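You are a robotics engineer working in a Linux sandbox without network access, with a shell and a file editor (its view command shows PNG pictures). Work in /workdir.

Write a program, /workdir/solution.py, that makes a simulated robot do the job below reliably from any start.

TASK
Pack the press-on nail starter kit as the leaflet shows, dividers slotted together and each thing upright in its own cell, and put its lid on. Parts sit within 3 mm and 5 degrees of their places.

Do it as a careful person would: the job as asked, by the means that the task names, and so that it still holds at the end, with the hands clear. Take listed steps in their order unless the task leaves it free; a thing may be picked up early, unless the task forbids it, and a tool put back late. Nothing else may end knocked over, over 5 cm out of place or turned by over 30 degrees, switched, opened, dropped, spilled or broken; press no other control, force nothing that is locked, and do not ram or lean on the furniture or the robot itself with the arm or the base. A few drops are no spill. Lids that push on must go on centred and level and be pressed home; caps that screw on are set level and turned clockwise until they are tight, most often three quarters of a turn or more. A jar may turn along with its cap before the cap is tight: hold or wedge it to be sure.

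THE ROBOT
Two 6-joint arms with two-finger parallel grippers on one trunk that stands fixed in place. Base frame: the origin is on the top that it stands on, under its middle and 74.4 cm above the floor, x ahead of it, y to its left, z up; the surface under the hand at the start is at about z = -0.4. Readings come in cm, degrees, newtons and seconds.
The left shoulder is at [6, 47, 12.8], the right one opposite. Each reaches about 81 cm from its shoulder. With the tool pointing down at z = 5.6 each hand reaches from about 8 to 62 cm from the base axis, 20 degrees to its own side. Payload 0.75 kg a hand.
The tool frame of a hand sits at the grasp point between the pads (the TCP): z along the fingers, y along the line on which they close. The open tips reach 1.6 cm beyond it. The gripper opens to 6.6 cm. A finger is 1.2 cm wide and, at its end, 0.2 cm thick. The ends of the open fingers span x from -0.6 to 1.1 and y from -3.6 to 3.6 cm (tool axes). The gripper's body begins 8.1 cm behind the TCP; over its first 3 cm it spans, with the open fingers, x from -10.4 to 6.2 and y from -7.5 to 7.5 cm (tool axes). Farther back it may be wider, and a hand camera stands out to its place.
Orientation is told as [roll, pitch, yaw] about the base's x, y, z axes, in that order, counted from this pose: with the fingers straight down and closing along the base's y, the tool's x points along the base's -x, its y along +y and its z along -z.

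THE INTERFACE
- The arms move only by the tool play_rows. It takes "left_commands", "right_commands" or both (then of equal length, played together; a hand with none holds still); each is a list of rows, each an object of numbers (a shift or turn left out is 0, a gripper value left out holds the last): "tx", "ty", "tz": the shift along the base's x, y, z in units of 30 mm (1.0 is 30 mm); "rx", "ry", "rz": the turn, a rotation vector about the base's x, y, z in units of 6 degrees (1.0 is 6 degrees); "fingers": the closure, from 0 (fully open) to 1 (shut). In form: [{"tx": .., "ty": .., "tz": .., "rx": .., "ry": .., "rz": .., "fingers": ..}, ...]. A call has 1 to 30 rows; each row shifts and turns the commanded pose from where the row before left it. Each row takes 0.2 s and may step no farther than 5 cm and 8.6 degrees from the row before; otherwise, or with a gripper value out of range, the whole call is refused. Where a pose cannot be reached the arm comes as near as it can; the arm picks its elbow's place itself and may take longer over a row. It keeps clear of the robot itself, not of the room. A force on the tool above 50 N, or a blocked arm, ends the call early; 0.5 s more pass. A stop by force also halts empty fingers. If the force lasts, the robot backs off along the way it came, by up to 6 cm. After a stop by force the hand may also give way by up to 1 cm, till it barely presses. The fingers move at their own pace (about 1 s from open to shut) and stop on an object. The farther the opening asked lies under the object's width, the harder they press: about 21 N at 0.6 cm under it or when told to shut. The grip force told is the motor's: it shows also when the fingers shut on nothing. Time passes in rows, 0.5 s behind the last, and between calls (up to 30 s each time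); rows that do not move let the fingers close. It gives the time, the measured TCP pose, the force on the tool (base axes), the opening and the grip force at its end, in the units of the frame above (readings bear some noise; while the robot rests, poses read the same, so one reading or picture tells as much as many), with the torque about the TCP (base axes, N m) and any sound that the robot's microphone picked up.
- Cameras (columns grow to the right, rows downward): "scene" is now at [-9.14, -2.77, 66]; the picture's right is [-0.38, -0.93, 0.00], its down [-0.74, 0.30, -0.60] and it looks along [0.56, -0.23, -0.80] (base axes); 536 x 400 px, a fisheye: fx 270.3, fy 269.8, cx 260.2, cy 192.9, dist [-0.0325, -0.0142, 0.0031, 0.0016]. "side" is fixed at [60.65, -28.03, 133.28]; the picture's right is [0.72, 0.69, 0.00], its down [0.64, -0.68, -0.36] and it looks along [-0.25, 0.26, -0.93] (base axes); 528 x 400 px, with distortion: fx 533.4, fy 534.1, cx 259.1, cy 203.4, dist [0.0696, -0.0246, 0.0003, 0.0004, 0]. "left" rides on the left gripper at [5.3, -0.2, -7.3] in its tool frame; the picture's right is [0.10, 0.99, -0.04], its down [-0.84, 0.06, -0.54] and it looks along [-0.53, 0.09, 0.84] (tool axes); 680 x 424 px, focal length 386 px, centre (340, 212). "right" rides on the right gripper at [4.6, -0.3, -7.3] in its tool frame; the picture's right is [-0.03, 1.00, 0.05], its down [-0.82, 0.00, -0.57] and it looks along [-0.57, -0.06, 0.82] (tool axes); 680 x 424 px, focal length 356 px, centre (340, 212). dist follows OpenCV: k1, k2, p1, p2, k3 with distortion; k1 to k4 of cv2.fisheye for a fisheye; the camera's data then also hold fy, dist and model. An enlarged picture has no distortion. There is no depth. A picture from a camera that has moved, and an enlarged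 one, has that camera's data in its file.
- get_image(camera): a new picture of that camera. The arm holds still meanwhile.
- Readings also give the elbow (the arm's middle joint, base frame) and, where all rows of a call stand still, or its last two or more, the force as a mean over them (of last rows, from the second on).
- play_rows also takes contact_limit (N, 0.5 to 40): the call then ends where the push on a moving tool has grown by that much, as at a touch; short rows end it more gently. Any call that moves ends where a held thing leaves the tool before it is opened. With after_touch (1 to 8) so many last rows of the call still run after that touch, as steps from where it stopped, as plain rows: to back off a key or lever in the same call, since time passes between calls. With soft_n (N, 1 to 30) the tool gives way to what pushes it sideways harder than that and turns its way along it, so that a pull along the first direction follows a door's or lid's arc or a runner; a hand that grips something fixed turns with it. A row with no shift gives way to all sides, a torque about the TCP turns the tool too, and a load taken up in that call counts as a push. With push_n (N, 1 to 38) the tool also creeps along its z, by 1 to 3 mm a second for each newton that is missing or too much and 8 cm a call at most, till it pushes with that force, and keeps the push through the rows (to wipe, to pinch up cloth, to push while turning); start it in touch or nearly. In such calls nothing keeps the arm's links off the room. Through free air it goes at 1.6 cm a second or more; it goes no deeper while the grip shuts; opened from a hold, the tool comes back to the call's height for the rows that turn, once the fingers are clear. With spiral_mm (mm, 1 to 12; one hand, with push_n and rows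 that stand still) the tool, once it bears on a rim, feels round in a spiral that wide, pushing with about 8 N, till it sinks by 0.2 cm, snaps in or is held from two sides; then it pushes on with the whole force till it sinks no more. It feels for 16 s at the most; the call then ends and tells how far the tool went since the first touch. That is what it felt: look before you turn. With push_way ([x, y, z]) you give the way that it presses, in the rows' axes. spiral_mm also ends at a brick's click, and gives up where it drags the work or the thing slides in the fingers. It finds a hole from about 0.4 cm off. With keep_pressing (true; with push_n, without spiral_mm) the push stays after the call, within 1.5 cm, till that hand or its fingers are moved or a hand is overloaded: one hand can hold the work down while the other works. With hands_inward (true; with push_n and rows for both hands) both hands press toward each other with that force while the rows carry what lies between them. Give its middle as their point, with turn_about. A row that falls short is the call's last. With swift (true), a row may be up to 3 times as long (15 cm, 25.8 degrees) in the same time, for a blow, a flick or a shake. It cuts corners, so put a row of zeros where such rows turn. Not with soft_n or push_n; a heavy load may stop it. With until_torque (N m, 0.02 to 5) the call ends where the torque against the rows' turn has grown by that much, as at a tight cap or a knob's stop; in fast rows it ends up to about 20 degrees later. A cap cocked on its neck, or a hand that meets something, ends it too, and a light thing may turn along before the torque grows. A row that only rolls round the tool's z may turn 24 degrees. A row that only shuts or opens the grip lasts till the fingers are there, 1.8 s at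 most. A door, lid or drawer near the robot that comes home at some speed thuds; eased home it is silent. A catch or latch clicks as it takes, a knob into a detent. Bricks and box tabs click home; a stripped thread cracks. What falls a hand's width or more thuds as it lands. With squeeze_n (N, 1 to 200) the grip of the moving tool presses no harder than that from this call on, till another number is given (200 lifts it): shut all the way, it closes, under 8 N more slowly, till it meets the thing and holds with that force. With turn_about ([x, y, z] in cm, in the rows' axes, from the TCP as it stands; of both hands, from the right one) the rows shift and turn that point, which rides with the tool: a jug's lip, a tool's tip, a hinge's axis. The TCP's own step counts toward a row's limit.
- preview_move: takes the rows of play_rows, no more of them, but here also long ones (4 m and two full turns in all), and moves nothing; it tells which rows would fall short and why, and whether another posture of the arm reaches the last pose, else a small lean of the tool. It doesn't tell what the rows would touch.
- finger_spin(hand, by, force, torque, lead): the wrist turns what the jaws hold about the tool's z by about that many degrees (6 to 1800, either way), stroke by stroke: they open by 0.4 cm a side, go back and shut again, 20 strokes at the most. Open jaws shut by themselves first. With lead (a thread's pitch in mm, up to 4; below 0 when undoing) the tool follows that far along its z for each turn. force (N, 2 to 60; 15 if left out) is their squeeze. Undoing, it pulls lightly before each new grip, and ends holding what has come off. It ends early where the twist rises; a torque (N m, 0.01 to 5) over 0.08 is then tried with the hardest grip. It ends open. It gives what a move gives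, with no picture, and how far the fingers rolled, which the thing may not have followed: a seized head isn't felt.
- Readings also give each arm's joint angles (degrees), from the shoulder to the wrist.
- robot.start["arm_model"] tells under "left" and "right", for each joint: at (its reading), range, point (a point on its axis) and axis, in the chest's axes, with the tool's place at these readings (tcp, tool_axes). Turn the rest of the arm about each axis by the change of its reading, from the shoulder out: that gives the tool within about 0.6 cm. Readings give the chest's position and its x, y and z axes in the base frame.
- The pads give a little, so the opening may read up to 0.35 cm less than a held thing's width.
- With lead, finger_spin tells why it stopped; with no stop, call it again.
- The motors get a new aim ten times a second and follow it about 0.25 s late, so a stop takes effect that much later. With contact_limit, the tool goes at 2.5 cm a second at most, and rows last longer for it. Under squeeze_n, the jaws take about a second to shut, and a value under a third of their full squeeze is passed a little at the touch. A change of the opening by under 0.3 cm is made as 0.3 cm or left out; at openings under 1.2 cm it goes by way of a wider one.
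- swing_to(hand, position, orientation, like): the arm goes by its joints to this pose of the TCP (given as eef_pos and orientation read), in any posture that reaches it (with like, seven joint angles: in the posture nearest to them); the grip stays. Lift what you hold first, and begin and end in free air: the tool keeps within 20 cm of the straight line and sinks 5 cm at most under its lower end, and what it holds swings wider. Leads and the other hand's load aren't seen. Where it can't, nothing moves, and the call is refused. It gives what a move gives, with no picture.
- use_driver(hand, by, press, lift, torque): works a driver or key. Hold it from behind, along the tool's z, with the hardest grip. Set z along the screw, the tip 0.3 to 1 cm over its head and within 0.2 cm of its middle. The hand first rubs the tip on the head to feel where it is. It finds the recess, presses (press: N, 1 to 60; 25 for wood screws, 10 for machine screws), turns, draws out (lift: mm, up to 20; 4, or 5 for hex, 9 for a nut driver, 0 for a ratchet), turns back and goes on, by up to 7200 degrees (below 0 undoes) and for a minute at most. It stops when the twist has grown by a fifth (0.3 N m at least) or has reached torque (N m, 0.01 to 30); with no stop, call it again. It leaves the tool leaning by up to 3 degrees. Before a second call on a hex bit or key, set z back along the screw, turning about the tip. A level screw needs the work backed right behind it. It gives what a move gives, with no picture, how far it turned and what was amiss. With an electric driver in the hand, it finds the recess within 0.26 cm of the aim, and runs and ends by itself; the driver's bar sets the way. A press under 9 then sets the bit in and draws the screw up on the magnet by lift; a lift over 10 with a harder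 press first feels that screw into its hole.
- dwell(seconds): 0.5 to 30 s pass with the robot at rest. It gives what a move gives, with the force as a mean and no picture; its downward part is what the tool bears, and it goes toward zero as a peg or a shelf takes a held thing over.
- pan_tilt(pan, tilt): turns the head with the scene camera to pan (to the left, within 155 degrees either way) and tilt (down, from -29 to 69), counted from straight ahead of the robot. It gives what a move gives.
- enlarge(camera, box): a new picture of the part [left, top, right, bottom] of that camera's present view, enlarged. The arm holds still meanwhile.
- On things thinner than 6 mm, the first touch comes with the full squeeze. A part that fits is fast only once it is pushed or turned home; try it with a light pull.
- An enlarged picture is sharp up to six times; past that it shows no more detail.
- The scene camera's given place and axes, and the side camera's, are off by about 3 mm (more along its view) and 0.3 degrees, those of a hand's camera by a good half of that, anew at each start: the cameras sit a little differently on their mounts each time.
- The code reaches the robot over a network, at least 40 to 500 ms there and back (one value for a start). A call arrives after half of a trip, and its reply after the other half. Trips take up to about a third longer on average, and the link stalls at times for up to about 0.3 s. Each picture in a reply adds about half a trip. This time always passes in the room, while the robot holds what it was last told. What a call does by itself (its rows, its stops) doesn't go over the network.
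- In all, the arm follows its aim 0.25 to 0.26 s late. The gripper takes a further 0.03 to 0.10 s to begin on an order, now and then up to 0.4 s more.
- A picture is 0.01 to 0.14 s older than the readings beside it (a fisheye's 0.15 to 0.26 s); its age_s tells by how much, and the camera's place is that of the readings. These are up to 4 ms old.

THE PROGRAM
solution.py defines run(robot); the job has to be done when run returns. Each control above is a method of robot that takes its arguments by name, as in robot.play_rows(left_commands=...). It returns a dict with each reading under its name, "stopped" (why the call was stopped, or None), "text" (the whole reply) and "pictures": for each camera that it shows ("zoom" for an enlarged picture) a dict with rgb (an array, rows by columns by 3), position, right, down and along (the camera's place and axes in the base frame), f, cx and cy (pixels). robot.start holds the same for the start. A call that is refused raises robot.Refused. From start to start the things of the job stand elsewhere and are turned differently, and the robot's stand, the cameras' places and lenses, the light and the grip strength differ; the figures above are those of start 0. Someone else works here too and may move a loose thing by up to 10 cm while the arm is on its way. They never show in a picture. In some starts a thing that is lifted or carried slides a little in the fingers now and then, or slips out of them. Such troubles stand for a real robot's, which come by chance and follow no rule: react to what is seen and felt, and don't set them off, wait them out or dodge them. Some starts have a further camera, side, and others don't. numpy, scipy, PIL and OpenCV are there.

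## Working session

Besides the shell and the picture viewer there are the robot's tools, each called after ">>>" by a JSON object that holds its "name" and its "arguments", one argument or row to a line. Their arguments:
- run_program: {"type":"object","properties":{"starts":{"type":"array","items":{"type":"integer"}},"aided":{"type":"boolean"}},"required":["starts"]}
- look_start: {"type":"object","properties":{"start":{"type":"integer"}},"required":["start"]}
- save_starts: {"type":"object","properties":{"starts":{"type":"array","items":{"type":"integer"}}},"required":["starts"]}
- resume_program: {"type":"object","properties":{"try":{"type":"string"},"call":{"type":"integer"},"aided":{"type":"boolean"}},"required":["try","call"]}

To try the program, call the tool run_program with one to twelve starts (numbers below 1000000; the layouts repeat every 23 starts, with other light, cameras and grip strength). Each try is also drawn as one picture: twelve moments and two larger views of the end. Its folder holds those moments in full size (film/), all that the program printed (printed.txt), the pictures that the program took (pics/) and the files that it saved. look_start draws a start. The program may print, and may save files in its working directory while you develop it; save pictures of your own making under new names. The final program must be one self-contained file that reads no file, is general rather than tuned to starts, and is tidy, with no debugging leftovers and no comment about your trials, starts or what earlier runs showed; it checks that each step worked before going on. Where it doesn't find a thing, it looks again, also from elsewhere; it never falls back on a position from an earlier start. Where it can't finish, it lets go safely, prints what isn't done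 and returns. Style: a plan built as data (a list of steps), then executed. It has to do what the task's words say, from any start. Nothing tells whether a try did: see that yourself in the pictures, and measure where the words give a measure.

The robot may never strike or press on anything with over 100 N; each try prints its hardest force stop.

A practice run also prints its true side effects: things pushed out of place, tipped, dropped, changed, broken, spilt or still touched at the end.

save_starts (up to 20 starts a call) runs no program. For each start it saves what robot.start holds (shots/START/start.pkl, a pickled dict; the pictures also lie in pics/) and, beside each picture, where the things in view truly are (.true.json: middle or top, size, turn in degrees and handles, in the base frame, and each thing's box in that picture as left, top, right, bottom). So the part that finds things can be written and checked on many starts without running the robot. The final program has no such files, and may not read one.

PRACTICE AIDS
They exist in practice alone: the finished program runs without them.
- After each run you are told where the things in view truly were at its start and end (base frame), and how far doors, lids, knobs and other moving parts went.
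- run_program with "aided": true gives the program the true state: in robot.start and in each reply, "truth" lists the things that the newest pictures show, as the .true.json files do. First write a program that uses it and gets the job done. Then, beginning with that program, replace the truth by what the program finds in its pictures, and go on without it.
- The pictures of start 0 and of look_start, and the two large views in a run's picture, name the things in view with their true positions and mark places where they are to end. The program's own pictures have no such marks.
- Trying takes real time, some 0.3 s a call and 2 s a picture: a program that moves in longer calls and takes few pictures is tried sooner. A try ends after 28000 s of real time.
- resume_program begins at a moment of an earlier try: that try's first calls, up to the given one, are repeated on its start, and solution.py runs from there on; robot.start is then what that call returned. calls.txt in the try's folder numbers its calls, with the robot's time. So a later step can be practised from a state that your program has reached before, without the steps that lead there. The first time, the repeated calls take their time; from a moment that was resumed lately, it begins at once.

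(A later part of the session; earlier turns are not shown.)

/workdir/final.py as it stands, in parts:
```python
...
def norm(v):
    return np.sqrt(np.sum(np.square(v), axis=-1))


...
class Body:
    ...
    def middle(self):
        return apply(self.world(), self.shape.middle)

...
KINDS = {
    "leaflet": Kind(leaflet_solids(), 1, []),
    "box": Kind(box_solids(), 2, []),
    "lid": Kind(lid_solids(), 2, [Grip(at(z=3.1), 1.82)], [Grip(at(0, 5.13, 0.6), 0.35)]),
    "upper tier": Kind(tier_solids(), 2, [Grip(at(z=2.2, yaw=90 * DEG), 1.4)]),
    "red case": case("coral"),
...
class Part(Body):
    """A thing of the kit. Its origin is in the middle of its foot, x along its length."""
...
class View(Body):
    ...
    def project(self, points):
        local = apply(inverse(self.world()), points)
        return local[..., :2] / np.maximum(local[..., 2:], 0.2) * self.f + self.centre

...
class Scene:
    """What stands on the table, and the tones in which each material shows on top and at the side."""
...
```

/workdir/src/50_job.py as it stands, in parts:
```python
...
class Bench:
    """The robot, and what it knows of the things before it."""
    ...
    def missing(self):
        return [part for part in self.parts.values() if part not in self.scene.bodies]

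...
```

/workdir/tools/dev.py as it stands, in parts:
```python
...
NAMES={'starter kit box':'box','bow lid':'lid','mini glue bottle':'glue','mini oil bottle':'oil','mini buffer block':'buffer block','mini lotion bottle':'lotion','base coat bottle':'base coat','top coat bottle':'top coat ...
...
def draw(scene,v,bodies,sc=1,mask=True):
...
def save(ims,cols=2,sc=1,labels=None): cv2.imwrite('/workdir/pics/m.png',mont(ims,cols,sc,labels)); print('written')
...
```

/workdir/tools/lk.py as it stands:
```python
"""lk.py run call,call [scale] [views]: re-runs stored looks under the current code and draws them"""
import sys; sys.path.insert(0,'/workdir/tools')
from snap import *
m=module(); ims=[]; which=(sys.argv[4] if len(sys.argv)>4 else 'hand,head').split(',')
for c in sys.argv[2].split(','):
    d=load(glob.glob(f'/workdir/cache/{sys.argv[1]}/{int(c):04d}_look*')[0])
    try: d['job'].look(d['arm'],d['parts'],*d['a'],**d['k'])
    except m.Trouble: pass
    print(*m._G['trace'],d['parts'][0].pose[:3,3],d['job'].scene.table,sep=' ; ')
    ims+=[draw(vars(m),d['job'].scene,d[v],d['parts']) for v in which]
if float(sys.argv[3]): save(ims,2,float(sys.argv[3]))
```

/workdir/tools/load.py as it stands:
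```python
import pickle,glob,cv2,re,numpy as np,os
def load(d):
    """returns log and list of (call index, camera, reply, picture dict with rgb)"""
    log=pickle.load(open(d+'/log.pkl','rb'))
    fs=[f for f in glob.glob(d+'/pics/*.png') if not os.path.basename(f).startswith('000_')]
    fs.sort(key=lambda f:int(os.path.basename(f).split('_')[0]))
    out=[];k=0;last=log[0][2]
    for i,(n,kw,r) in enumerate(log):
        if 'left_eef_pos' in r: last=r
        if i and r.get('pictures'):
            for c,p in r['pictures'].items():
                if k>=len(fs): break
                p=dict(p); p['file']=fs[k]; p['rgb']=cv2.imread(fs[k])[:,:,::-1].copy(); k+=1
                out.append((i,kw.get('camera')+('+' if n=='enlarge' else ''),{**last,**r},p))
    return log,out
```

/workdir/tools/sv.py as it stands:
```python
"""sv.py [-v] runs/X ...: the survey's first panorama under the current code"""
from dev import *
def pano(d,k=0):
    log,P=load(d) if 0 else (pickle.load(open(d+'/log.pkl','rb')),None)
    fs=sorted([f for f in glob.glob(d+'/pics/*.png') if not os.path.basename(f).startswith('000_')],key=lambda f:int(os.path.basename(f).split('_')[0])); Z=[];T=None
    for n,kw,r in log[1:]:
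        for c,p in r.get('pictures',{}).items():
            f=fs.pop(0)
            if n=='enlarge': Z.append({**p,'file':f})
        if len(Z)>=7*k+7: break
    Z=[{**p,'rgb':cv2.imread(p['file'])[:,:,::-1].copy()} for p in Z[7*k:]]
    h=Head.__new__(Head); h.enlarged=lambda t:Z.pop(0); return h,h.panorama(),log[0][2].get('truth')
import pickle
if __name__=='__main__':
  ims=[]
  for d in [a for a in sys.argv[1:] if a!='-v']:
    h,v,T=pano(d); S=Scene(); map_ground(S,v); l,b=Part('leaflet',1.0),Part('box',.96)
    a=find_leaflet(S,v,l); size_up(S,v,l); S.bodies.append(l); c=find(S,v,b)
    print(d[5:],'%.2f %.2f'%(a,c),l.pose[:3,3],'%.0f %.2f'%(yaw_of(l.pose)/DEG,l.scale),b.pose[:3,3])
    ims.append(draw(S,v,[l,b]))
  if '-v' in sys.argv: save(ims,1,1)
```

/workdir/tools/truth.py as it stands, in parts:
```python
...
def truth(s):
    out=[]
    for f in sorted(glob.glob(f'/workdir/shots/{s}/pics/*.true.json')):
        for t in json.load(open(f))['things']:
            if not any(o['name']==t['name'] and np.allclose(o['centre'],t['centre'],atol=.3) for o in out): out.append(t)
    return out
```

View /workdir/pics/m.png

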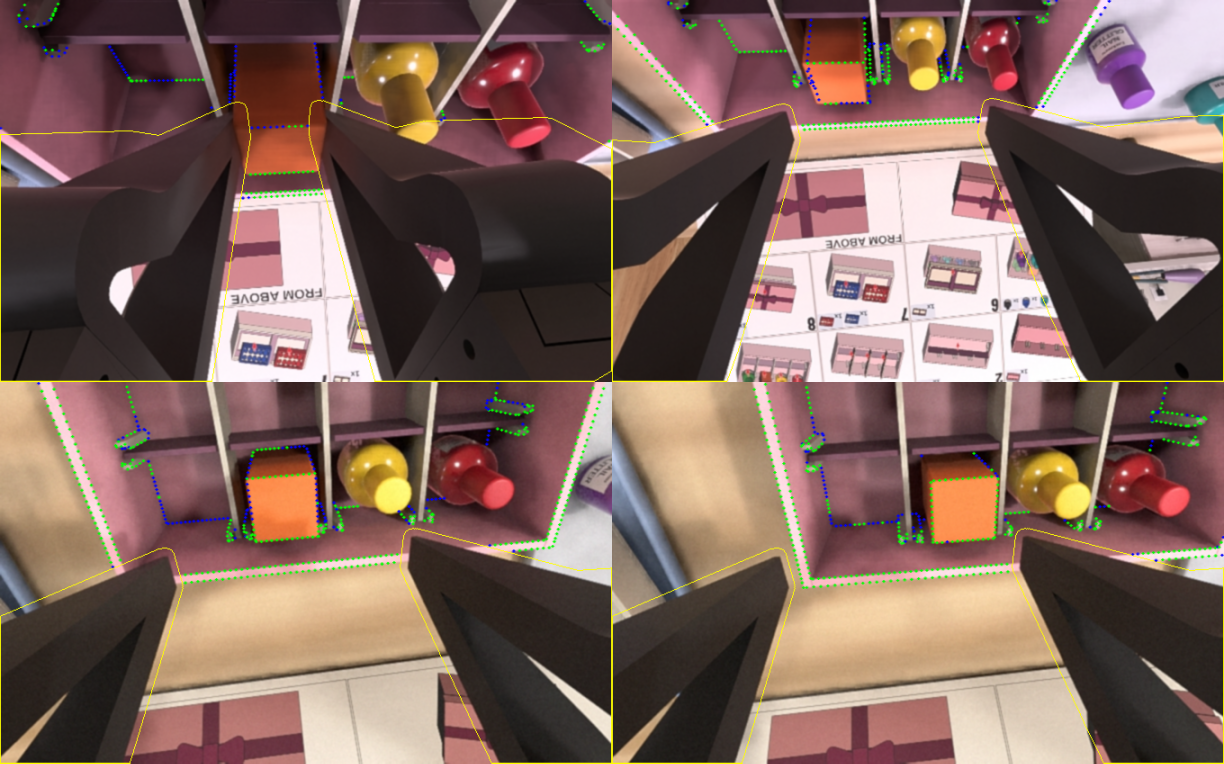

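>>> {"name": "run_program", "arguments": {
  "starts": [100,101,102,103,104,105,106,107,121,122],
  "aided": false
}}

```text
start 100: the program ran to its end; ended at 175 s after 123 calls; force stops 0; side effects: none; picture: runs/022_start100/film.png
truly, at the start (base frame, cm): starter kit box middle [35.7, -9.5, 2.5], turned -107.0 degrees; long divider middle [21.5, 15.4, 1.4], turned 93.0 degrees; short divider middle [25.8, 10.0, 1.4], turned 67.0 degrees; upper tier middle [42.4, -37.0, 1.4], turned -70.0 degrees; short divider middle [30.2, 23.2, 1.4], turned -87.0 degrees; short divider middle [30.9, 11.6, 1.4], turned 93.0 degrees; bow lid middle [28.7, -37.5, 1.8], turned 96.0 degrees; mini glue bottle middle [43.8, 9.3, 2.6], turned -87.0 degrees; mini oil bottle middle [36.4, 21.3, 2.6], turned -87.0 degrees; mini buffer block middle [33.9, 15.9, 2.6], turned -41.0 degrees; mini lotion bottle middle [42.6, 27.9, 2.6], turned -87.0 degrees; base coat bottle middle [37.6, 11.3, 2.6], turned -63.0 degrees; top coat bottle middle [36.0, 27.5, 2.6], turned -87.0 degrees; mini remover bottle middle [56.0, 18.7, 2.0], turned -137.0 degrees; glitter vial middle [42.0, 20.8, 2.6], turned -138.0 degrees; nail case middle [20.5, -3.2, 0.9], turned -92.0 degrees
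truly, at the end (base frame, cm): starter kit box middle [35.7, -9.5, 2.5], turned -107.0 degrees; long divider middle [21.5, 15.4, 1.4], turned 93.0 degrees; short divider middle [25.8, 10.0, 1.4], turned 67.0 degrees; upper tier middle [42.4, -37.0, 1.4], turned -70.0 degrees; short divider middle [30.2, 23.2, 1.4], turned -87.0 degrees; short divider middle [30.9, 11.6, 1.4], turned 93.0 degrees; bow lid middle [28.7, -37.5, 1.8], turned 96.0 degrees; mini glue bottle middle [43.8, 9.3, 2.6], turned -87.0 degrees; mini oil bottle middle [36.4, 21.3, 2.6], turned -87.0 degrees; mini buffer block middle [33.9, 15.9, 2.6], turned -41.0 degrees; mini lotion bottle middle [42.6, 27.9, 2.6], turned -87.0 degrees; base coat bottle middle [37.6, 11.3, 2.6], turned -63.0 degrees; top coat bottle middle [36.0, 27.5, 2.6], turned -87.0 degrees; mini remover bottle middle [56.0, 18.7, 2.0], turned -137.0 degrees; glitter vial middle [42.0, 20.8, 2.6], turned -138.0 degrees; nail case middle [20.5, -3.2, 0.9], turned -92.0 degrees
Stopped because the hand camera does not show the box. Not packed: long divider, short divider 1, short divider 2, short divider 3, glue, oil, buffer block, lotion, base coat, top coat, remover, glitter, upper tier, red case, blue case, lid.
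wall 343 cpu 48

start 101: the program ran to its end; ended at 2790 s after 973 calls; force stops 0; side effects: none; picture: runs/022_start101/film.png
truly, at the start (base frame, cm): starter kit box middle [29.6, -2.6, 2.4], turned -106.0 degrees; long divider middle [21.3, 25.4, 1.4], turned 77.0 degrees; short divider middle [24.7, 20.3, 1.4], turned 77.0 degrees; upper tier middle [26.3, -27.3, 1.4], turned -95.0 degrees; short divider middle [31.5, 30.4, 1.4], turned -103.0 degrees; short divider middle [29.0, 19.3, 1.4], turned 77.0 degrees; bow lid middle [13.7, -24.9, 1.7], turned 84.0 degrees; mini glue bottle middle [40.4, 13.8, 2.5], turned -103.0 degrees; mini oil bottle middle [35.3, 26.4, 2.5], turned -94.0 degrees; mini buffer block middle [34.3, 14.1, 2.5], turned 95.0 degrees; mini lotion bottle middle [44.4, 31.4, 2.5], turned -103.0 degrees; base coat bottle middle [37.5, 20.2, 2.5], turned 107.0 degrees; top coat bottle middle [38.1, 32.8, 2.5], turned -103.0 degrees; mini remover bottle middle [43.1, 25.5, 2.5], turned -103.0 degrees; glitter vial middle [49.8, 21.2, 1.9], turned -106.0 degrees; nail case middle [13.7, 6.5, 0.8], turned -102.0 degrees
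truly, at the end (base frame, cm): starter kit box middle [29.7, -2.8, 2.4], turned -107.0 degrees; long divider middle [29.7, -2.9, 1.2], turned 73.0 degrees; short divider middle [29.7, -2.9, 1.2], turned -17.0 degrees; upper tier middle [26.3, -27.3, 1.4], turned -95.0 degrees; short divider middle [31.5, 30.4, 1.4], turned -103.0 degrees; short divider middle [28.4, -7.1, 1.2], turned -17.0 degrees; bow lid middle [13.7, -24.9, 1.7], turned 84.0 degrees; mini glue bottle middle [40.4, 13.8, 2.5], turned -103.0 degrees; mini oil bottle middle [35.3, 26.4, 2.5], turned -94.0 degrees; mini buffer block middle [34.3, 14.1, 2.5], turned 95.0 degrees; mini lotion bottle middle [44.4, 31.4, 2.5], turned -103.0 degrees; base coat bottle middle [37.5, 20.2, 2.5], turned 107.0 degrees; top coat bottle middle [38.1, 32.8, 2.5], turned -103.0 degrees; mini remover bottle middle [43.1, 25.5, 2.5], turned -103.0 degrees; glitter vial middle [49.8, 21.2, 1.9], turned -106.0 degrees; nail case middle [13.7, 6.5, 0.8], turned -102.0 degrees
Stopped because no arm can bring the short divider 3 to its place. Not packed: short divider 3, glue, oil, buffer block, lotion, base coat, top coat, remover, glitter, upper tier, red case, blue case, lid.
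wall 3920 cpu 607

start 102: the program ran to its end; ended at 832 s after 582 calls; force stops 0; side effects: none; picture: runs/022_start102/film.png
truly, at the start (base frame, cm): starter kit box middle [32.8, 3.3, 2.5], turned -85.0 degrees; long divider middle [20.5, 27.0, 1.4], turned 90.0 degrees; short divider middle [25.0, 22.7, 1.4], turned 89.0 degrees; upper tier middle [25.8, -21.0, 1.4], turned -92.0 degrees; short divider middle [29.5, 34.2, 1.4], turned -90.0 degrees; short divider middle [30.9, 22.9, 1.4], turned 94.0 degrees; bow lid middle [39.4, -20.6, 1.8], turned -88.0 degrees; mini glue bottle middle [42.1, 19.7, 2.5], turned -90.0 degrees; mini oil bottle middle [35.5, 32.0, 2.5], turned -90.0 degrees; mini buffer block middle [34.4, 20.1, 2.5], turned -35.0 degrees; mini lotion bottle middle [42.1, 38.2, 2.5], turned -90.0 degrees; base coat bottle middle [40.3, 26.1, 2.5], turned -27.0 degrees; top coat bottle middle [35.5, 38.2, 2.5], turned -90.0 degrees; mini remover bottle middle [35.7, 26.5, 2.5], turned -28.0 degrees; glitter vial middle [51.9, 27.6, 1.9], turned -105.0 degrees; nail case middle [17.9, -2.2, 0.8], turned 90.0 degrees
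truly, at the end (base frame, cm): starter kit box middle [34.0, 3.1, 2.5], turned -86.0 degrees; long divider middle [34.0, 3.1, 1.2], turned 94.0 degrees; short divider middle [33.8, 7.5, 1.2], turned 4.0 degrees; upper tier middle [34.1, 3.2, 6.6], turned -86.0 degrees; short divider middle [34.1, 3.1, 1.2], turned -176.0 degrees; short divider middle [34.3, -1.3, 1.2], turned 4.0 degrees; bow lid middle [34.0, 3.2, 8.3], turned -86.0 degrees; mini glue bottle middle [35.9, 9.8, 2.3], turned -87.0 degrees; mini oil bottle middle [36.2, 5.5, 2.3], turned -87.0 degrees; mini buffer block middle [36.4, 1.0, 2.3], turned 4.0 degrees; mini lotion bottle middle [36.7, -3.4, 2.3], turned -160.0 degrees; base coat bottle middle [31.5, 9.5, 2.3], turned -67.0 degrees; top coat bottle middle [31.8, 5.2, 2.3], turned -87.0 degrees; mini remover bottle middle [32.1, 0.8, 2.3], turned -9.0 degrees; glitter vial middle [32.2, -3.6, 2.3], turned -131.0 degrees; nail case middle [33.9, 7.5, 6.8], turned -86.0 degrees
wall 1577 cpu 89

start 103: the program ran to its end; ended at 1191 s after 840 calls; force stops 0; side effects: none; picture: runs/022_start103/film.png
truly, at the start (base frame, cm): starter kit box middle [31.9, -3.1, 2.7], turned -79.0 degrees; long divider middle [15.3, 15.1, 1.6], turned 104.0 degrees; short divider middle [21.0, 13.1, 1.6], turned 104.0 degrees; upper tier middle [44.9, -27.5, 1.7], turned 102.0 degrees; short divider middle [22.1, 23.9, 1.6], turned -76.0 degrees; short divider middle [23.1, 14.7, 1.6], turned 117.0 degrees; bow lid middle [33.9, -29.4, 2.0], turned 102.0 degrees; mini glue bottle middle [37.2, 13.2, 2.7], turned -76.0 degrees; mini oil bottle middle [35.0, 17.9, 2.7], turned -18.0 degrees; mini buffer block middle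 [29.3, 22.6, 2.7], turned -173.0 degrees; mini lotion bottle middle [33.0, 30.4, 2.7], turned -76.0 degrees; base coat bottle middle [47.8, 26.3, 2.2], turned 140.0 degrees; top coat bottle middle [26.9, 29.0, 2.7], turned -76.0 degrees; mini remover bottle middle [34.9, 24.5, 2.7], turned -38.0 degrees; glitter vial middle [30.9, 13.8, 2.7], turned 131.0 degrees; nail case middle [22.2, -13.7, 1.1], turned 114.0 degrees
truly, at the end (base frame, cm): starter kit box middle [34.1, -0.9, 2.7], turned -79.0 degrees; long divider middle [34.1, -0.9, 1.5], turned 101.0 degrees; short divider middle [34.1, -0.9, 1.5], turned -169.0 degrees; upper tier middle [34.2, -0.8, 6.7], turned 101.0 degrees; short divider middle [35.0, -5.1, 1.5], turned -169.0 degrees; short divider middle [33.2, 3.3, 1.5], turned -169.0 degrees; bow lid middle [34.2, -0.8, 8.3], turned 101.0 degrees; mini glue bottle middle [35.0, 5.8, 2.5], turned -68.0 degrees; mini oil bottle middle [35.7, 1.5, 2.5], turned -22.0 degrees; mini buffer block middle [36.5, -2.6, 2.5], turned -168.0 degrees; mini lotion bottle middle [37.4, -6.8, 2.5], turned -157.0 degrees; base coat bottle middle [30.9, 4.9, 2.5], turned 75.0 degrees; top coat bottle middle [31.7, 0.7, 2.5], turned -37.0 degrees; mini remover bottle middle [32.4, -3.6, 2.5], turned 34.0 degrees; glitter vial middle [33.2, -7.6, 2.5], turned -157.0 degrees; nail case middle [33.4, 3.3, 6.9], turned -78.0 degrees
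wall 2224 cpu 124

start 104: the program ran to its end; ended at 817 s after 644 calls; force stops 0; side effects: none; picture: runs/022_start104/film.png
truly, at the start (base frame, cm): starter kit box middle [34.3, 2.7, 2.6], turned -62.0 degrees; long divider middle [19.0, 24.7, 1.6], turned 101.0 degrees; short divider middle [24.4, 22.6, 1.6], turned -103.0 degrees; upper tier middle [46.4, -23.7, 1.5], turned 104.0 degrees; short divider middle [26.5, 33.3, 1.6], turned -79.0 degrees; short divider middle [27.6, 22.6, 1.6], turned 56.0 degrees; bow lid middle [35.1, -25.6, 1.9], turned 104.0 degrees; mini glue bottle middle [41.3, 21.6, 2.7], turned -79.0 degrees; mini oil bottle middle [52.1, 35.1, 2.1], turned -88.0 degrees; mini buffer block middle [37.3, 25.9, 2.7], turned -91.0 degrees; mini lotion bottle middle [37.9, 39.5, 2.7], turned -79.0 degrees; base coat bottle middle [34.2, 21.2, 2.7], turned -56.0 degrees; top coat bottle middle [31.6, 38.3, 2.7], turned -79.0 degrees; mini remover bottle middle [39.1, 33.5, 2.7], turned -79.0 degrees; glitter vial middle [32.6, 28.0, 2.7], turned 112.0 degrees; nail case middle [22.6, -2.4, 1.0], turned -88.0 degrees
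truly, at the end (base frame, cm): starter kit box middle [34.6, 2.6, 2.6], turned -62.0 degrees; long divider middle [34.6, 2.6, 1.4], turned -62.0 degrees; short divider middle [32.5, 6.4, 1.4], turned -152.0 degrees; upper tier middle [34.6, 2.6, 6.7], turned 118.0 degrees; short divider middle [34.6, 2.6, 1.4], turned -152.0 degrees; short divider middle [36.7, -1.2, 1.4], turned 29.0 degrees; bow lid middle [34.6, 2.6, 8.4], turned 118.0 degrees; mini glue bottle middle [33.4, 9.4, 2.5], turned -51.0 degrees; mini oil bottle middle [35.5, 5.6, 2.5], turned -135.0 degrees; mini buffer block middle [37.4, 1.7, 2.5], turned -61.0 degrees; mini lotion bottle middle [39.6, -2.1, 2.5], turned -111.0 degrees; base coat bottle middle [29.5, 7.3, 2.5], turned -73.0 degrees; top coat bottle middle [31.7, 3.6, 2.5], turned -66.0 degrees; mini remover bottle middle [33.8, -0.4, 2.5], turned -21.0 degrees; glitter vial middle [35.8, -4.3, 2.5], turned -174.0 degrees; nail case middle [32.7, 6.3, 6.9], turned -62.0 degrees
wall 1644 cpu 107

start 105: the program ran to its end; ended at 535 s after 364 calls; force stops 0; side effects: none; picture: runs/022_start105/film.png
truly, at the start (base frame, cm): starter kit box middle [38.7, 1.1, 2.8], turned -93.0 degrees; long divider middle [28.7, 25.3, 1.7], turned 81.0 degrees; short divider middle [32.6, 20.2, 1.7], turned 81.0 degrees; upper tier middle [25.7, -25.5, 1.7], turned -89.0 degrees; short divider middle [39.1, 31.2, 1.7], turned -99.0 degrees; short divider middle [37.2, 19.4, 1.7], turned 81.0 degrees; bow lid middle [40.5, -25.3, 2.1], turned -94.0 degrees; mini glue bottle middle [49.6, 14.3, 2.9], turned -99.0 degrees; mini oil bottle middle [42.2, 26.8, 2.9], turned -107.0 degrees; mini buffer block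 middle [42.0, 15.7, 2.9], turned -70.0 degrees; mini lotion bottle middle [52.6, 33.2, 2.9], turned -99.0 degrees; base coat bottle middle [45.1, 21.7, 2.9], turned 122.0 degrees; top coat bottle middle [45.9, 34.2, 2.9], turned -99.0 degrees; mini remover bottle middle [63.6, 24.0, 2.3], turned -71.0 degrees; glitter vial middle [49.3, 18.9, 2.9], turned -77.0 degrees; nail case middle [25.1, 6.5, 1.1], turned -101.0 degrees
truly, at the end (base frame, cm): starter kit box middle [38.9, 1.1, 2.8], turned -93.0 degrees; long divider middle [39.0, 1.1, 1.5], turned 87.0 degrees; short divider middle [38.8, -3.5, 1.5], turned -3.0 degrees; upper tier middle [25.7, -25.5, 1.7], turned -89.0 degrees; short divider middle [39.1, 31.2, 1.7], turned -99.0 degrees; short divider middle [39.0, 1.0, 1.5], turned -3.0 degrees; bow lid middle [40.5, -25.3, 2.1], turned -94.0 degrees; mini glue bottle middle [49.5, 14.4, 2.9], turned -99.0 degrees; mini oil bottle middle [42.1, 26.8, 2.9], turned -107.0 degrees; mini buffer block middle [41.9, 15.8, 2.9], turned -70.0 degrees; mini lotion bottle middle [52.6, 33.2, 2.9], turned -99.0 degrees; base coat bottle middle [45.0, 21.7, 2.9], turned 122.0 degrees; top coat bottle middle [45.9, 34.3, 2.9], turned -99.0 degrees; mini remover bottle middle [63.6, 24.0, 2.3], turned -71.0 degrees; glitter vial middle [49.3, 18.9, 2.9], turned -77.0 degrees; nail case middle [25.1, 6.5, 1.1], turned -101.0 degrees
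Stopped because no arm can bring the short divider 3 to its place. Not packed: short divider 3, glue, oil, buffer block, lotion, base coat, top coat, remover, glitter, upper tier, red case, blue case, lid.
wall 1013 cpu 140

start 106: the program ran to its end; ended at 798 s after 638 calls; force stops 0; side effects: none; picture: runs/022_start106/film.png
truly, at the start (base frame, cm): starter kit box middle [31.1, -1.2, 2.3], turned -108.0 degrees; long divider middle [19.7, 23.1, 1.3], turned 89.0 degrees; short divider middle [23.2, 19.4, 1.3], turned 87.0 degrees; upper tier middle [37.1, -24.1, 1.3], turned 84.0 degrees; short divider middle [29.0, 30.2, 1.3], turned -91.0 degrees; short divider middle [28.3, 19.2, 1.3], turned -129.0 degrees; bow lid middle [24.1, -25.0, 1.7], turned 89.0 degrees; mini glue bottle middle [41.3, 15.3, 2.4], turned -91.0 degrees; mini oil bottle middle [35.0, 27.8, 2.4], turned -91.0 degrees; mini buffer block middle [35.6, 17.1, 2.4], turned 89.0 degrees; mini lotion bottle middle [56.4, 25.1, 1.8], turned -97.0 degrees; base coat bottle middle [42.2, 22.2, 2.4], turned 117.0 degrees; top coat bottle middle [35.2, 34.0, 2.4], turned -91.0 degrees; mini remover bottle middle [40.3, 26.5, 2.4], turned 78.0 degrees; glitter vial middle [35.6, 22.1, 2.4], turned 105.0 degrees; nail case middle [17.2, -4.8, 0.6], turned -88.0 degrees
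truly, at the end (base frame, cm): starter kit box middle [31.2, -1.1, 2.3], turned -109.0 degrees; long divider middle [31.2, -1.1, 1.1], turned 71.0 degrees; short divider middle [32.6, 3.2, 1.1], turned -19.0 degrees; upper tier middle [31.2, -1.0, 6.5], turned 71.0 degrees; short divider middle [31.2, -1.1, 1.1], turned 161.0 degrees; bow lid middle [31.3, -1.0, 8.2], turned -109.0 degrees; mini glue bottle middle [35.5, 4.6, 2.2], turned -110.0 degrees; mini oil bottle middle [33.9, 0.4, 2.2], turned -110.0 degrees; mini buffer block middle [32.5, -3.8, 2.2], turned 71.0 degrees; mini lotion bottle middle [31.2, -8.1, 2.2], turned -86.0 degrees; base coat bottle middle [31.3, 5.9, 2.2], turned 38.0 degrees; top coat bottle middle [29.9, 1.7, 2.2], turned -95.0 degrees; mini remover bottle middle [28.4, -2.4, 2.2], turned 59.0 degrees; glitter vial middle [27.0, -6.7, 2.2], turned 161.0 degrees; nail case middle [32.7, 3.0, 6.7], turned -109.0 degrees; nail case middle [29.9, -5.2, 6.7], turned -109.0 degrees
wall 1598 cpu 96

start 107: the program ran to its end; ended at 803 s after 641 calls; force stops 0; side effects: none; picture: runs/022_start107/film.png
truly, at the start (base frame, cm): starter kit box middle [33.9, -5.4, 3.0], turned -104.0 degrees; long divider middle [25.6, 21.2, 1.9], turned 79.0 degrees; short divider middle [30.3, 15.8, 1.9], turned 78.0 degrees; upper tier middle [23.2, -26.6, 1.9], turned 88.0 degrees; short divider middle [36.1, 26.7, 1.9], turned -101.0 degrees; short divider middle [35.1, 14.6, 1.9], turned 72.0 degrees; bow lid middle [35.8, -30.2, 2.3], turned -98.0 degrees; mini glue bottle middle [45.9, 9.6, 3.1], turned -101.0 degrees; mini oil bottle middle [41.8, 23.3, 3.1], turned -101.0 degrees; mini buffer block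 middle [39.4, 12.0, 3.1], turned -20.0 degrees; mini lotion bottle middle [49.5, 28.2, 3.1], turned -101.0 degrees; base coat bottle middle [48.3, 15.4, 3.1], turned 14.0 degrees; top coat bottle middle [43.0, 29.5, 3.1], turned -101.0 degrees; mini remover bottle middle [49.1, 22.1, 3.1], turned -74.0 degrees; glitter vial middle [39.3, 17.3, 3.1], turned -151.0 degrees; nail case middle [16.0, -5.8, 1.3], turned -97.0 degrees
truly, at the end (base frame, cm): starter kit box middle [34.1, -5.5, 3.0], turned -104.0 degrees; long divider middle [34.1, -5.5, 1.7], turned 76.0 degrees; short divider middle [32.9, -9.8, 1.7], turned -14.0 degrees; upper tier middle [34.1, -5.4, 7.3], turned 76.0 degrees; short divider middle [34.1, -5.5, 1.7], turned 166.0 degrees; bow lid middle [34.1, -5.5, 9.0], turned 75.0 degrees; mini glue bottle middle [38.0, 0.5, 2.9], turned -100.0 degrees; mini oil bottle middle [36.7, -3.8, 2.9], turned -131.0 degrees; mini buffer block middle [35.8, -8.1, 2.9], turned -15.0 degrees; mini lotion bottle middle [34.7, -12.6, 2.9], turned -176.0 degrees; base coat bottle middle [33.6, 1.9, 2.9], turned 14.0 degrees; top coat bottle middle [32.5, -2.8, 2.9], turned -115.0 degrees; mini remover bottle middle [31.3, -7.1, 2.9], turned -73.0 degrees; glitter vial middle [30.3, -11.5, 2.9], turned -123.0 degrees; nail case middle [35.4, -1.0, 7.5], turned -104.0 degrees; nail case middle [33.1, -9.7, 7.5], turned -105.0 degrees
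wall 1630 cpu 97

start 121: the program ran to its end; ended at 789 s after 634 calls; force stops 0; side effects: none; picture: runs/022_start121/film.png
truly, at the start (base frame, cm): starter kit box middle [32.6, -4.4, 2.2], turned -92.0 degrees; long divider middle [18.3, 21.2, 1.2], turned 90.0 degrees; short divider middle [22.8, 16.9, 1.2], turned 90.0 degrees; upper tier middle [35.3, -28.2, 1.2], turned 89.0 degrees; short divider middle [27.3, 28.3, 1.2], turned -90.0 degrees; short divider middle [27.2, 16.9, 1.2], turned 90.0 degrees; bow lid middle [22.8, -28.4, 1.6], turned 97.0 degrees; mini glue bottle middle [39.7, 13.9, 2.3], turned -90.0 degrees; mini oil bottle middle [34.0, 25.4, 2.3], turned -101.0 degrees; mini buffer block middle [32.1, 14.8, 2.3], turned 84.0 degrees; mini lotion bottle middle [39.8, 32.2, 2.3], turned -90.0 degrees; base coat bottle middle [33.5, 19.0, 2.3], turned 32.0 degrees; top coat bottle middle [33.3, 32.2, 2.3], turned -90.0 degrees; mini remover bottle middle [47.8, 24.6, 1.7], turned -155.0 degrees; glitter vial middle [40.0, 19.0, 2.3], turned 179.0 degrees; nail case middle [16.6, 3.4, 0.6], turned 85.0 degrees
truly, at the end (base frame, cm): starter kit box middle [32.7, -4.7, 2.2], turned -93.0 degrees; long divider middle [32.8, -4.7, 1.0], turned 87.0 degrees; short divider middle [33.0, -0.4, 1.0], turned -3.0 degrees; upper tier middle [32.8, -4.7, 6.4], turned 87.0 degrees; short divider middle [32.7, -4.7, 1.0], turned 177.0 degrees; short divider middle [32.6, -9.1, 1.0], turned -3.0 degrees; bow lid middle [32.8, -4.7, 8.0], turned 87.0 degrees; mini glue bottle middle [35.3, 1.8, 2.1], turned -3.0 degrees; mini oil bottle middle [35.0, -2.6, 2.1], turned -132.0 degrees; mini buffer block middle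 [34.8, -7.0, 2.1], turned 86.0 degrees; mini lotion bottle middle [34.6, -11.4, 2.1], turned 165.0 degrees; base coat bottle middle [31.0, 2.0, 2.1], turned 29.0 degrees; top coat bottle middle [30.7, -2.4, 2.1], turned -93.0 degrees; mini remover bottle middle [30.4, -6.7, 2.1], turned -158.0 degrees; glitter vial middle [30.0, -11.2, 2.1], turned -170.0 degrees; nail case middle [33.1, -0.4, 6.6], turned -94.0 degrees
wall 1569 cpu 93

start 122: the program ran to its end; ended at 726 s after 626 calls; force stops 0; side effects: none; picture: runs/022_start122/film.png
truly, at the start (base frame, cm): starter kit box middle [34.1, 4.7, 2.4], turned -93.0 degrees; long divider middle [22.9, 27.4, 1.4], turned 87.0 degrees; short divider middle [27.6, 22.7, 1.4], turned 95.0 degrees; upper tier middle [41.4, -20.9, 1.3], turned 84.0 degrees; short divider middle [31.0, 33.8, 1.4], turned -91.0 degrees; short divider middle [32.2, 22.4, 1.4], turned 84.0 degrees; bow lid middle [26.4, -21.4, 1.7], turned 88.0 degrees; mini glue bottle middle [40.8, 19.8, 2.5], turned -90.0 degrees; mini oil bottle middle [36.9, 31.5, 2.5], turned -91.0 degrees; mini buffer block middle [36.6, 19.4, 2.5], turned 89.0 degrees; mini lotion bottle middle [43.5, 37.4, 2.5], turned -91.0 degrees; base coat bottle middle [43.2, 30.6, 2.5], turned -67.0 degrees; top coat bottle middle [37.1, 37.5, 2.5], turned -91.0 degrees; mini remover bottle middle [38.2, 23.9, 2.5], turned -56.0 degrees; glitter vial middle [53.1, 27.6, 1.9], turned 72.0 degrees; nail case middle [21.4, 10.7, 0.8], turned 92.0 degrees
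truly, at the end (base frame, cm): starter kit box middle [34.4, 4.5, 2.4], turned -93.0 degrees; long divider middle [34.4, 4.5, 1.2], turned 87.0 degrees; short divider middle [34.7, 8.9, 1.2], turned -3.0 degrees; upper tier middle [34.4, 4.5, 6.5], turned 87.0 degrees; short divider middle [34.4, 4.5, 1.2], turned 176.0 degrees; short divider middle [34.2, 0.1, 1.2], turned -3.0 degrees; bow lid middle [34.5, 4.5, 8.1], turned -93.0 degrees; mini glue bottle middle [37.0, 10.9, 2.3], turned -100.0 degrees; mini oil bottle middle [36.7, 6.5, 2.3], turned -95.0 degrees; mini buffer block middle [36.4, 2.2, 2.3], turned 87.0 degrees; mini lotion bottle middle [36.2, -2.1, 2.3], turned -154.0 degrees; base coat bottle middle [32.7, 11.1, 2.3], turned -115.0 degrees; top coat bottle middle [32.4, 6.7, 2.3], turned -95.0 degrees; mini remover bottle middle [32.2, 2.5, 2.3], turned -60.0 degrees; glitter vial middle [31.9, -1.9, 2.3], turned 53.0 degrees; nail case middle [34.7, 8.7, 6.7], turned -93.0 degrees
wall 1432 cpu 84
```

```bash
cd /workdir; python3 tools/ev.py runs/022_start* | cut -c1-420; head -12 runs/022_start100/trace.txt | cut -c1-220
```

```text
== runs/022_start100
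  15 <24 hand camera does not show box> <48 hand camera does not show box> <72 hand camera does not show box> <96 hand camera does not show box> <120 hand camera does not show box>
== runs/022_start101
  44 lon L0 <89 H oil p0 t127> <98 H oil p12 t0> <105 H oil p17 t0> <114 H oil p21 t0> <123 H oil p23 t0>
  190 sho3 <190 no arm can bring short divider 3 to its place> <208 H oil p16 t0> <217 H oil p22 t0> <224 H oil p24 t0> <233 H oil p24 t0> <242 H oil p25 t0> <242 no arm can bring short divider 3 to its place> <260 H oil p16 t0> <269 H oil p22 t0> <276 H oil p24 t0> <285 H oil p24 t0> <294 H oil p25 t0> <294 no arm can bring short
== runs/022_start102
== runs/022_start103
  119 sho2 L0 R12
  490 upp R0 <502 SLIP> <523 H upp p59 t0> R0
  595 blu R0 <654 blue case does not go in> R0 <734 blue case does not go in> R12
== runs/022_start104
  116 sho2 L0 R24
== runs/022_start105
  151 sho3 L12c8 <154 hand camera does not show short divider 3> <173 H sho p27 t0> <180 H sho p31 t16> <187 H sho p36 t16> L10 <195 fingers did not get short divider 3> <217 H sho p27 t103> <224 H sho p34 t97> <231 H sho p40 t83> <231 no arm can bring short divider 3 to its place> <242 no arm can bring short divider 3 to its plac
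== runs/022_start106
== runs/022_start107
  115 sho2 L0 R0
  434 gli L0 R12
== runs/022_start121
  123 sho2 L0 R0
== runs/022_start122
  345 top L0 L0
15  look [2 3 -4|-2 2 1] lid 82/83 p70 upp 77/73 p53  col[43, 61]
18  look [2 1 -1|0 0 0] lid 80/82 p68 upp 80/74 p50  col[48, 62]
21  look [1 -3 0|0 0 0] lid 72/82 p66 upp 82/77 p59  col[47, 63]
24 TROUBLE the hand camera does not show the box
24  look  box 10/67 p59 
35 STOCK missing [] moved []
39  look  lid 84/82 p70 upp 77/74 p54  col[47, 62]
42  look  lid 80/81 p69 upp 82/74 p52  col[44, 63]
45  look  lid 73/83 p67 upp 81/77 p59  col[50, 64]
48 TROUBLE the hand camera does not show the box
48  look  box 11/66 
59 STOCK missing [] moved []
```

```bash
cd /workdir && (python3 tools/snap.py runs/022_start100 runs/022_start105 & python3 tools/snap.py runs/022_start103; wait) 2>&1 | tail -3 | cut -c1-200; python3 tools/lk.py 022_start100 21,24 0.9 hand
```

```text
Stopped because the hand camera does not show the box. Not packed: long divider, short divider 1, short divider 2, short divider 3, glue, oil, buffer block, lotion, base coat, top coat, remover, glitt
Stopped because no arm can bring the short divider 3 to its place. Not packed: short divider 3, glue, oil, buffer block, lotion, base coat, top coat, remover, glitter, upper tier, red case, blue case,
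21  look [1 -3 0|0 0 0] lid 72/82 p66 upp 82/77 p58  col[47, 63] ; [ 29.02 -36.97  -0.00] ; -0.5
24 TROUBLE the hand camera does not show the box ; 24  look  box 10/67 p59  ; [35.88 -9.32 -0.50] ; -0.5
written
```

View /workdir/pics/m.png

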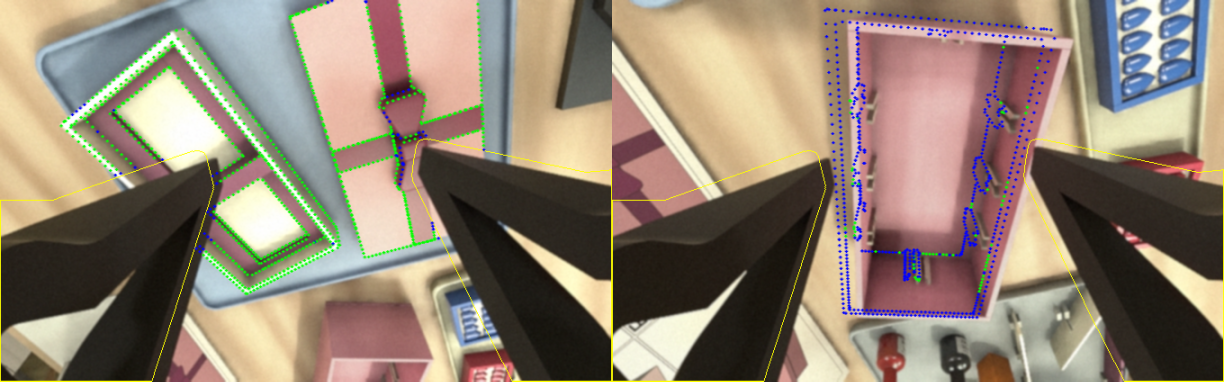

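```bash
cd /workdir && cat tools/sv3.py tools/sv4.py; grep -E "STOCK|HUNT" runs/022_start101/trace.txt | head -7 | cut -c1-200;  awk '$1>=140 && $1<=200' runs/022_start105/trace.txt | cut -c1-200
```

```text
"""full survey on stored panoramas: presence with nominal tones and tone residuals per material"""
from sv import *
import collections
R=collections.defaultdict(list); _l=learn_tones; PR=collections.defaultdict(list); RK=collections.defaultdict(list); _g=guesses; _f=find
import dev
def lt(scene,view,body):
    b={m:scene.tones[m].copy() for m in set(body.shape.materials)}; _l(scene,view,body)
    for m in b: R[body.name[:3],m].append((scene.tones[m]-b[m])/.7)
N=[0]
def gs(*a):
    for g in _g(*a): N[0]+=1; yield g
P=[]; _p=presence
def pr(*a): P.append(_p(*a)); return P[-1]
def fd(scene,view,part):
    P.clear(); r=_f(scene,view,part); PR[part.name].append((r,int(np.argmax(P)),max([0]+[p for p in P if p<.8*r]))); return r
dev.learn_tones=lt; dev.find=fd; dev.presence=pr
for d in sys.argv[2:]:
    h,v,T=pano(d); s=int(d.split('start')[1]); dev.Head=lambda *a:h; h.panorama=lambda:v
    B=Bench.__new__(Bench); B.arms=[]; B.robot=None; B.scene=S=Scene(); B.parts={n:Part(n,1.0 if n=='leaflet' else .96) for n in KINDS}
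    try: B.survey()
    except Trouble as e: print(s,e); continue
    T=[r for n,k,r in pickle.load(open(d+'/log.pkl','rb')) if n=='enlarge'][2].get('truth'); E={}
    for t in T or truth(s):
        n=NAMES.get(t['name'],t['name']); c=[p.middle()-t['centre'] for p in S.bodies if p.name.startswith(n) or 'case' in n and 'case' in p.name]
        if c: E[n+str(len(E))]=min(c,key=norm)
    m=np.median(list(E.values()),0); bad={n:E[n]-m for n in E if norm(E[n]-m)>.45}
    if bad or B.missing(): print(s,bad,[p.name for p in B.missing()])
pickle.dump((dict(R),dict(PR)),open(sys.argv[1],'wb'))
import pickle,numpy as np,sys
A=[pickle.load(open(f'/tmp/sv{k}.pkl','rb')) for k in (0,1)]
for k in A[0][1]:
    v=np.array(A[0][1][k]+A[1][1][k]); print(k[:3]+k[-1],'min %d med %d rank %s false %d'%(100*v[:,0].min(),100*np.median(v[:,0]),np.bincount(v[:,1].astype(int)),100*v[:,2].max()),end=' | ')
print()
if sys.argv[1:]:
  for k in A[0][0]:
    v=np.array(A[0][0][k]+A[1][0][k]); print(*k,(100*v.mean(0)).astype(int).ravel(),(100*v.std(0)).astype(int).ravel())
89 HUNT oil 4 p0 [15.1, 13.5, 4.3] tilt 127
98 HUNT oil 7 p12 [34.9, 25.6, 2.6] tilt 0
105 HUNT oil 10 p17 [34.9, 25.6, 2.6] tilt 0
114 HUNT oil 13 p21 [34.9, 25.6, 2.6] tilt 0
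123 HUNT oil 16 p23 [34.9, 25.6, 2.6] tilt 0
123 STOCK missing [] moved [('oil', [34.9, 25.6, 2.6], 1.0)] lon[0 1 0|0 0 0]p0
208 HUNT oil 4 p16 [34.9, 25.6, 2.6] tilt 0
141  look  box 54/68 p62 sho 67/- rel[0 0 24|0 0 0]
145  look  box 48/65 p56 sho 50/- rel[1 0 11|-1 1 0]
146   letgo
151  look  box 69/73 p60 sho 91/- rel[0 0 0|0 0 0] col[60, 74]
151 STEP short divider 3
151 pick left 7.82 tilt 12 (28 6 yaw 78 bend 66) (40 5 yaw -3 bend 58)
154 TROUBLE the hand camera does not show the short divider 3
154  look  sho 6/55 
173 HUNT sho 4 p27 [27.4, 4.5, 1.4] tilt 0
180 HUNT sho 7 p31 [27.2, 4.5, 1.9] tilt 16
187 HUNT sho 10 p36 [27.2, 4.6, 1.9] tilt 16
187 STOCK missing [] moved [('short divider 3', [27.2, 4.6, 1.9], 1.0)] sho[0 0 0|1 0 0]p0 sho[0 0 0|0 0 0]p0 sho[-120 -14 6|15 9 81]p5
187 STEP short divider 3
187 pick left 1.09 tilt 10 (28 7 yaw 76 bend 54) (41 5 yaw -3 bend 55)
191   SLIDE 1>0/0 [0 -5 -1|0 0 0]
191  look  sho[0 -2 -1|6 -2 -1] 31/44  col[8, 56]
195   grip 0.00
195 TROUBLE the fingers did not get the short divider 3
```

```bash
cd /workdir && cat tools/sv.py tools/dev.py | cut -c1-260; grep -n "def draw" -A16 tools/replay.py | cut -c1-200
```

```text
"""sv.py [-v] runs/X ...: the survey's first panorama under the current code"""
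from dev import *
def pano(d,k=0):
    log,P=load(d) if 0 else (pickle.load(open(d+'/log.pkl','rb')),None)
    fs=sorted([f for f in glob.glob(d+'/pics/*.png') if not os.path.basename(f).startswith('000_')],key=lambda f:int(os.path.basename(f).split('_')[0])); Z=[];T=None
    for n,kw,r in log[1:]:
        for c,p in r.get('pictures',{}).items():
            f=fs.pop(0)
            if n=='enlarge': Z.append({**p,'file':f})
        if len(Z)>=7*k+7: break
    Z=[{**p,'rgb':cv2.imread(p['file'])[:,:,::-1].copy()} for p in Z[7*k:]]
    h=Head.__new__(Head); h.enlarged=lambda t:Z.pop(0); return h,h.panorama(),log[0][2].get('truth')
import pickle
if __name__=='__main__':
  ims=[]
  for d in [a for a in sys.argv[1:] if a!='-v']:
    h,v,T=pano(d); S=Scene(); map_ground(S,v); l,b=Part('leaflet',1.0),Part('box',.96)
    a=find_leaflet(S,v,l); size_up(S,v,l); S.bodies.append(l); c=find(S,v,b)
    print(d[5:],'%.2f %.2f'%(a,c),l.pose[:3,3],'%.0f %.2f'%(yaw_of(l.pose)/DEG,l.scale),b.pose[:3,3])
    ims.append(draw(S,v,[l,b]))
  if '-v' in sys.argv: save(ims,1,1)
import sys,glob,time,os; sys.path.insert(0,'/workdir/tools')
from load import load; from mont import mont; from truth import truth
for _f in sorted(glob.glob('/workdir/src/[0-9]*.py')): exec(compile(open(_f).read(),_f,'exec'))
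np.set_printoptions(precision=2,suppress=True,linewidth=200,sign=' ',floatmode='fixed',legacy='1.25')
NAMES={'starter kit box':'box','bow lid':'lid','mini glue bottle':'glue','mini oil bottle':'oil','mini buffer block':'buffer block','mini lotion bottle':'lotion','base coat bottle':'base coat','top coat bottle':'top coat','mini remover bottle':'remover','glitt
def true_poses(s):
    out={};k=0
    for t in truth(s):
        n=NAMES.get(t['name'],t['name'])
        if n=='short divider': k+=1; n+=f' {k}'
        out[n]=at(*t['centre'][:2],t['foot_top_z'][0],t['yaw']*DEG)
        if n=='box': sc=t['size'][0]/19
    return out,sc
def draw(scene,v,bodies,sc=1,mask=True):
    im=v.rgb[:,:,::-1]
    im=cv2.resize(np.clip(im,0,255).astype('u1'),None,fx=sc,fy=sc)
    if mask:
        cs,_=cv2.findContours(cv2.resize((v.clear<.5).astype('u1'),None,fx=sc,fy=sc),cv2.RETR_LIST,cv2.CHAIN_APPROX_SIMPLE); cv2.drawContours(im,cs,-1,(0,255,255),1)
    for b in bodies:
        e=scene.edges(v,b); s=support(v,e)
        for p,q in zip(placed(v,e)[1],s): cv2.circle(im,tuple(int(x) for x in np.rint(((p+.5)*sc-.5)*8)),8,(0,255,0) if q>.3 else (255,0,0),-1,cv2.LINE_AA,3)
    return im
def save(ims,cols=2,sc=1,labels=None): cv2.imwrite('/workdir/pics/m.png',mont(ims,cols,sc,labels)); print('written')
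RUNS=[2,3,4,7,9,10,11,12,13,15,16]
def zooms(s):
    log,P=load(f'/workdir/runs/007_start{s}'); return [p for i,c,r,p in P if c=='scene+']
30:def draw(G,scene,v,bodies,sc=1,crop=None):
31-    im=cv2.resize(np.clip(v.rgb[:,:,::-1],0,255).astype('u1'),None,fx=sc,fy=sc)
32-    cs,_=cv2.findContours(cv2.resize((v.clear<.5).astype('u1'),None,fx=sc,fy=sc),cv2.RETR_LIST,cv2.CHAIN_APPROX_SIMPLE); cv2.drawContours(im,cs,-1,(0,255,255),1)
33-    for b in bodies:
34-        e=scene.edges(v,b); s=G['support'](v,e)
35-        for p,q in zip(G['placed'](v,e)[1],s): cv2.circle(im,tuple(int(x) for x in np.rint(((p+.5)*sc-.5)*8)),8,(0,255,0) if q>.3 else (255,0,0),-1,cv2.LINE_AA,3)
36-    return im
37-def save(ims,cols=2,sc=1,labels=None): cv2.imwrite('/workdir/pics/m.png',mont(ims,cols,sc,labels)); print('written')
38-if __name__=='__main__':
39-    d=sys.argv[1]; want=[int(x) for x in sys.argv[2].split(',')]; sc=float(sys.argv[3]) if len(sys.argv)>3 else .8; ims=[]
40-    def hook(G,i,job,arm,parts,S,V):
41-        if i in want:
42-            for v in V: ims.append(draw(G,job.scene,v,[p for u,p in S if u is v]))
43-    replay(d,max(want),hook); save(ims,2,sc)
```

```bash
cd /workdir/tools && cat > sv5.py <<'E'
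"""sv5.py [-v] runs/X...: whole survey on the stored panorama against the layout's truth"""
from sv import *
import dev
_f=find; PR={}
def fd(scene,view,part): r=_f(scene,view,part); PR[part.name]=r; return r
dev.find=fd; ims=[]; V='-v' in sys.argv
def survey(d):
    h,v,T=pano(d); dev.Head=lambda *a:h; h.panorama=lambda:v
    B=Bench.__new__(Bench); B.arms=[]; B.robot=None; B.scene=S=Scene(); B.astray=set(); B.parts={n:Part(n,1.0 if n=='leaflet' else .96) for n in KINDS}
    B.survey(); return B,v
if __name__=='__main__':
  for d in [a for a in sys.argv[1:] if a!='-v']:
    s=int(d.split('start')[1]); t0=time.time()
    try: B,v=survey(d)
    except Trouble as e: print(s,e); continue
    E={}; S=B.scene
    for t in truth(s%23):
        n=NAMES.get(t['name'],t['name']); c=[p.middle()-t['centre'] for p in S.bodies if p.name.startswith(n) or 'case' in n and 'case' in p.name]
        if c: E[n+str(len(E))]=min(c,key=norm)
    m=np.median(list(E.values()),0); bad={n:E[n]-m for n in E if norm(E[n]-m)>.45}
    low=[f'{n[:3]}{100*p:.0f}' for n,p in PR.items() if p<.3 or V]
    if bad or B.missing() or low: print(s,bad or '',[p.name for p in B.missing()] or '',*low,flush=True)
    if V:
        (x0,y0),(x1,y1)=v.project([(62,52,4),(14,-6,0)]).astype(int); ims.append(draw(S,v,S.bodies[2:],2)[2*max(y0,0):2*y1,2*max(x0-60,0):2*x1])
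  if V: save(ims,1,1)
E
cd ..; python3 tools/sv5.py -v runs/022_start101 runs/022_start105
```

```text
101 {'short divider4': array([ -2.45, -10.98,   0.01])} ['oil'] box25 lid23 upp51 red36 blu29 lon45 buf22 glu20 oil13 lot24 bas17 top35 rem30 gli35 sho37 sho37 sho40
105 {'short divider4': array([ -1.81, -11.74,   0.07])}  box37 lid43 upp66 red46 blu50 lon52 buf51 glu39 oil41 lot43 bas42 top51 rem41 gli34 sho38 sho36 sho45
written
```

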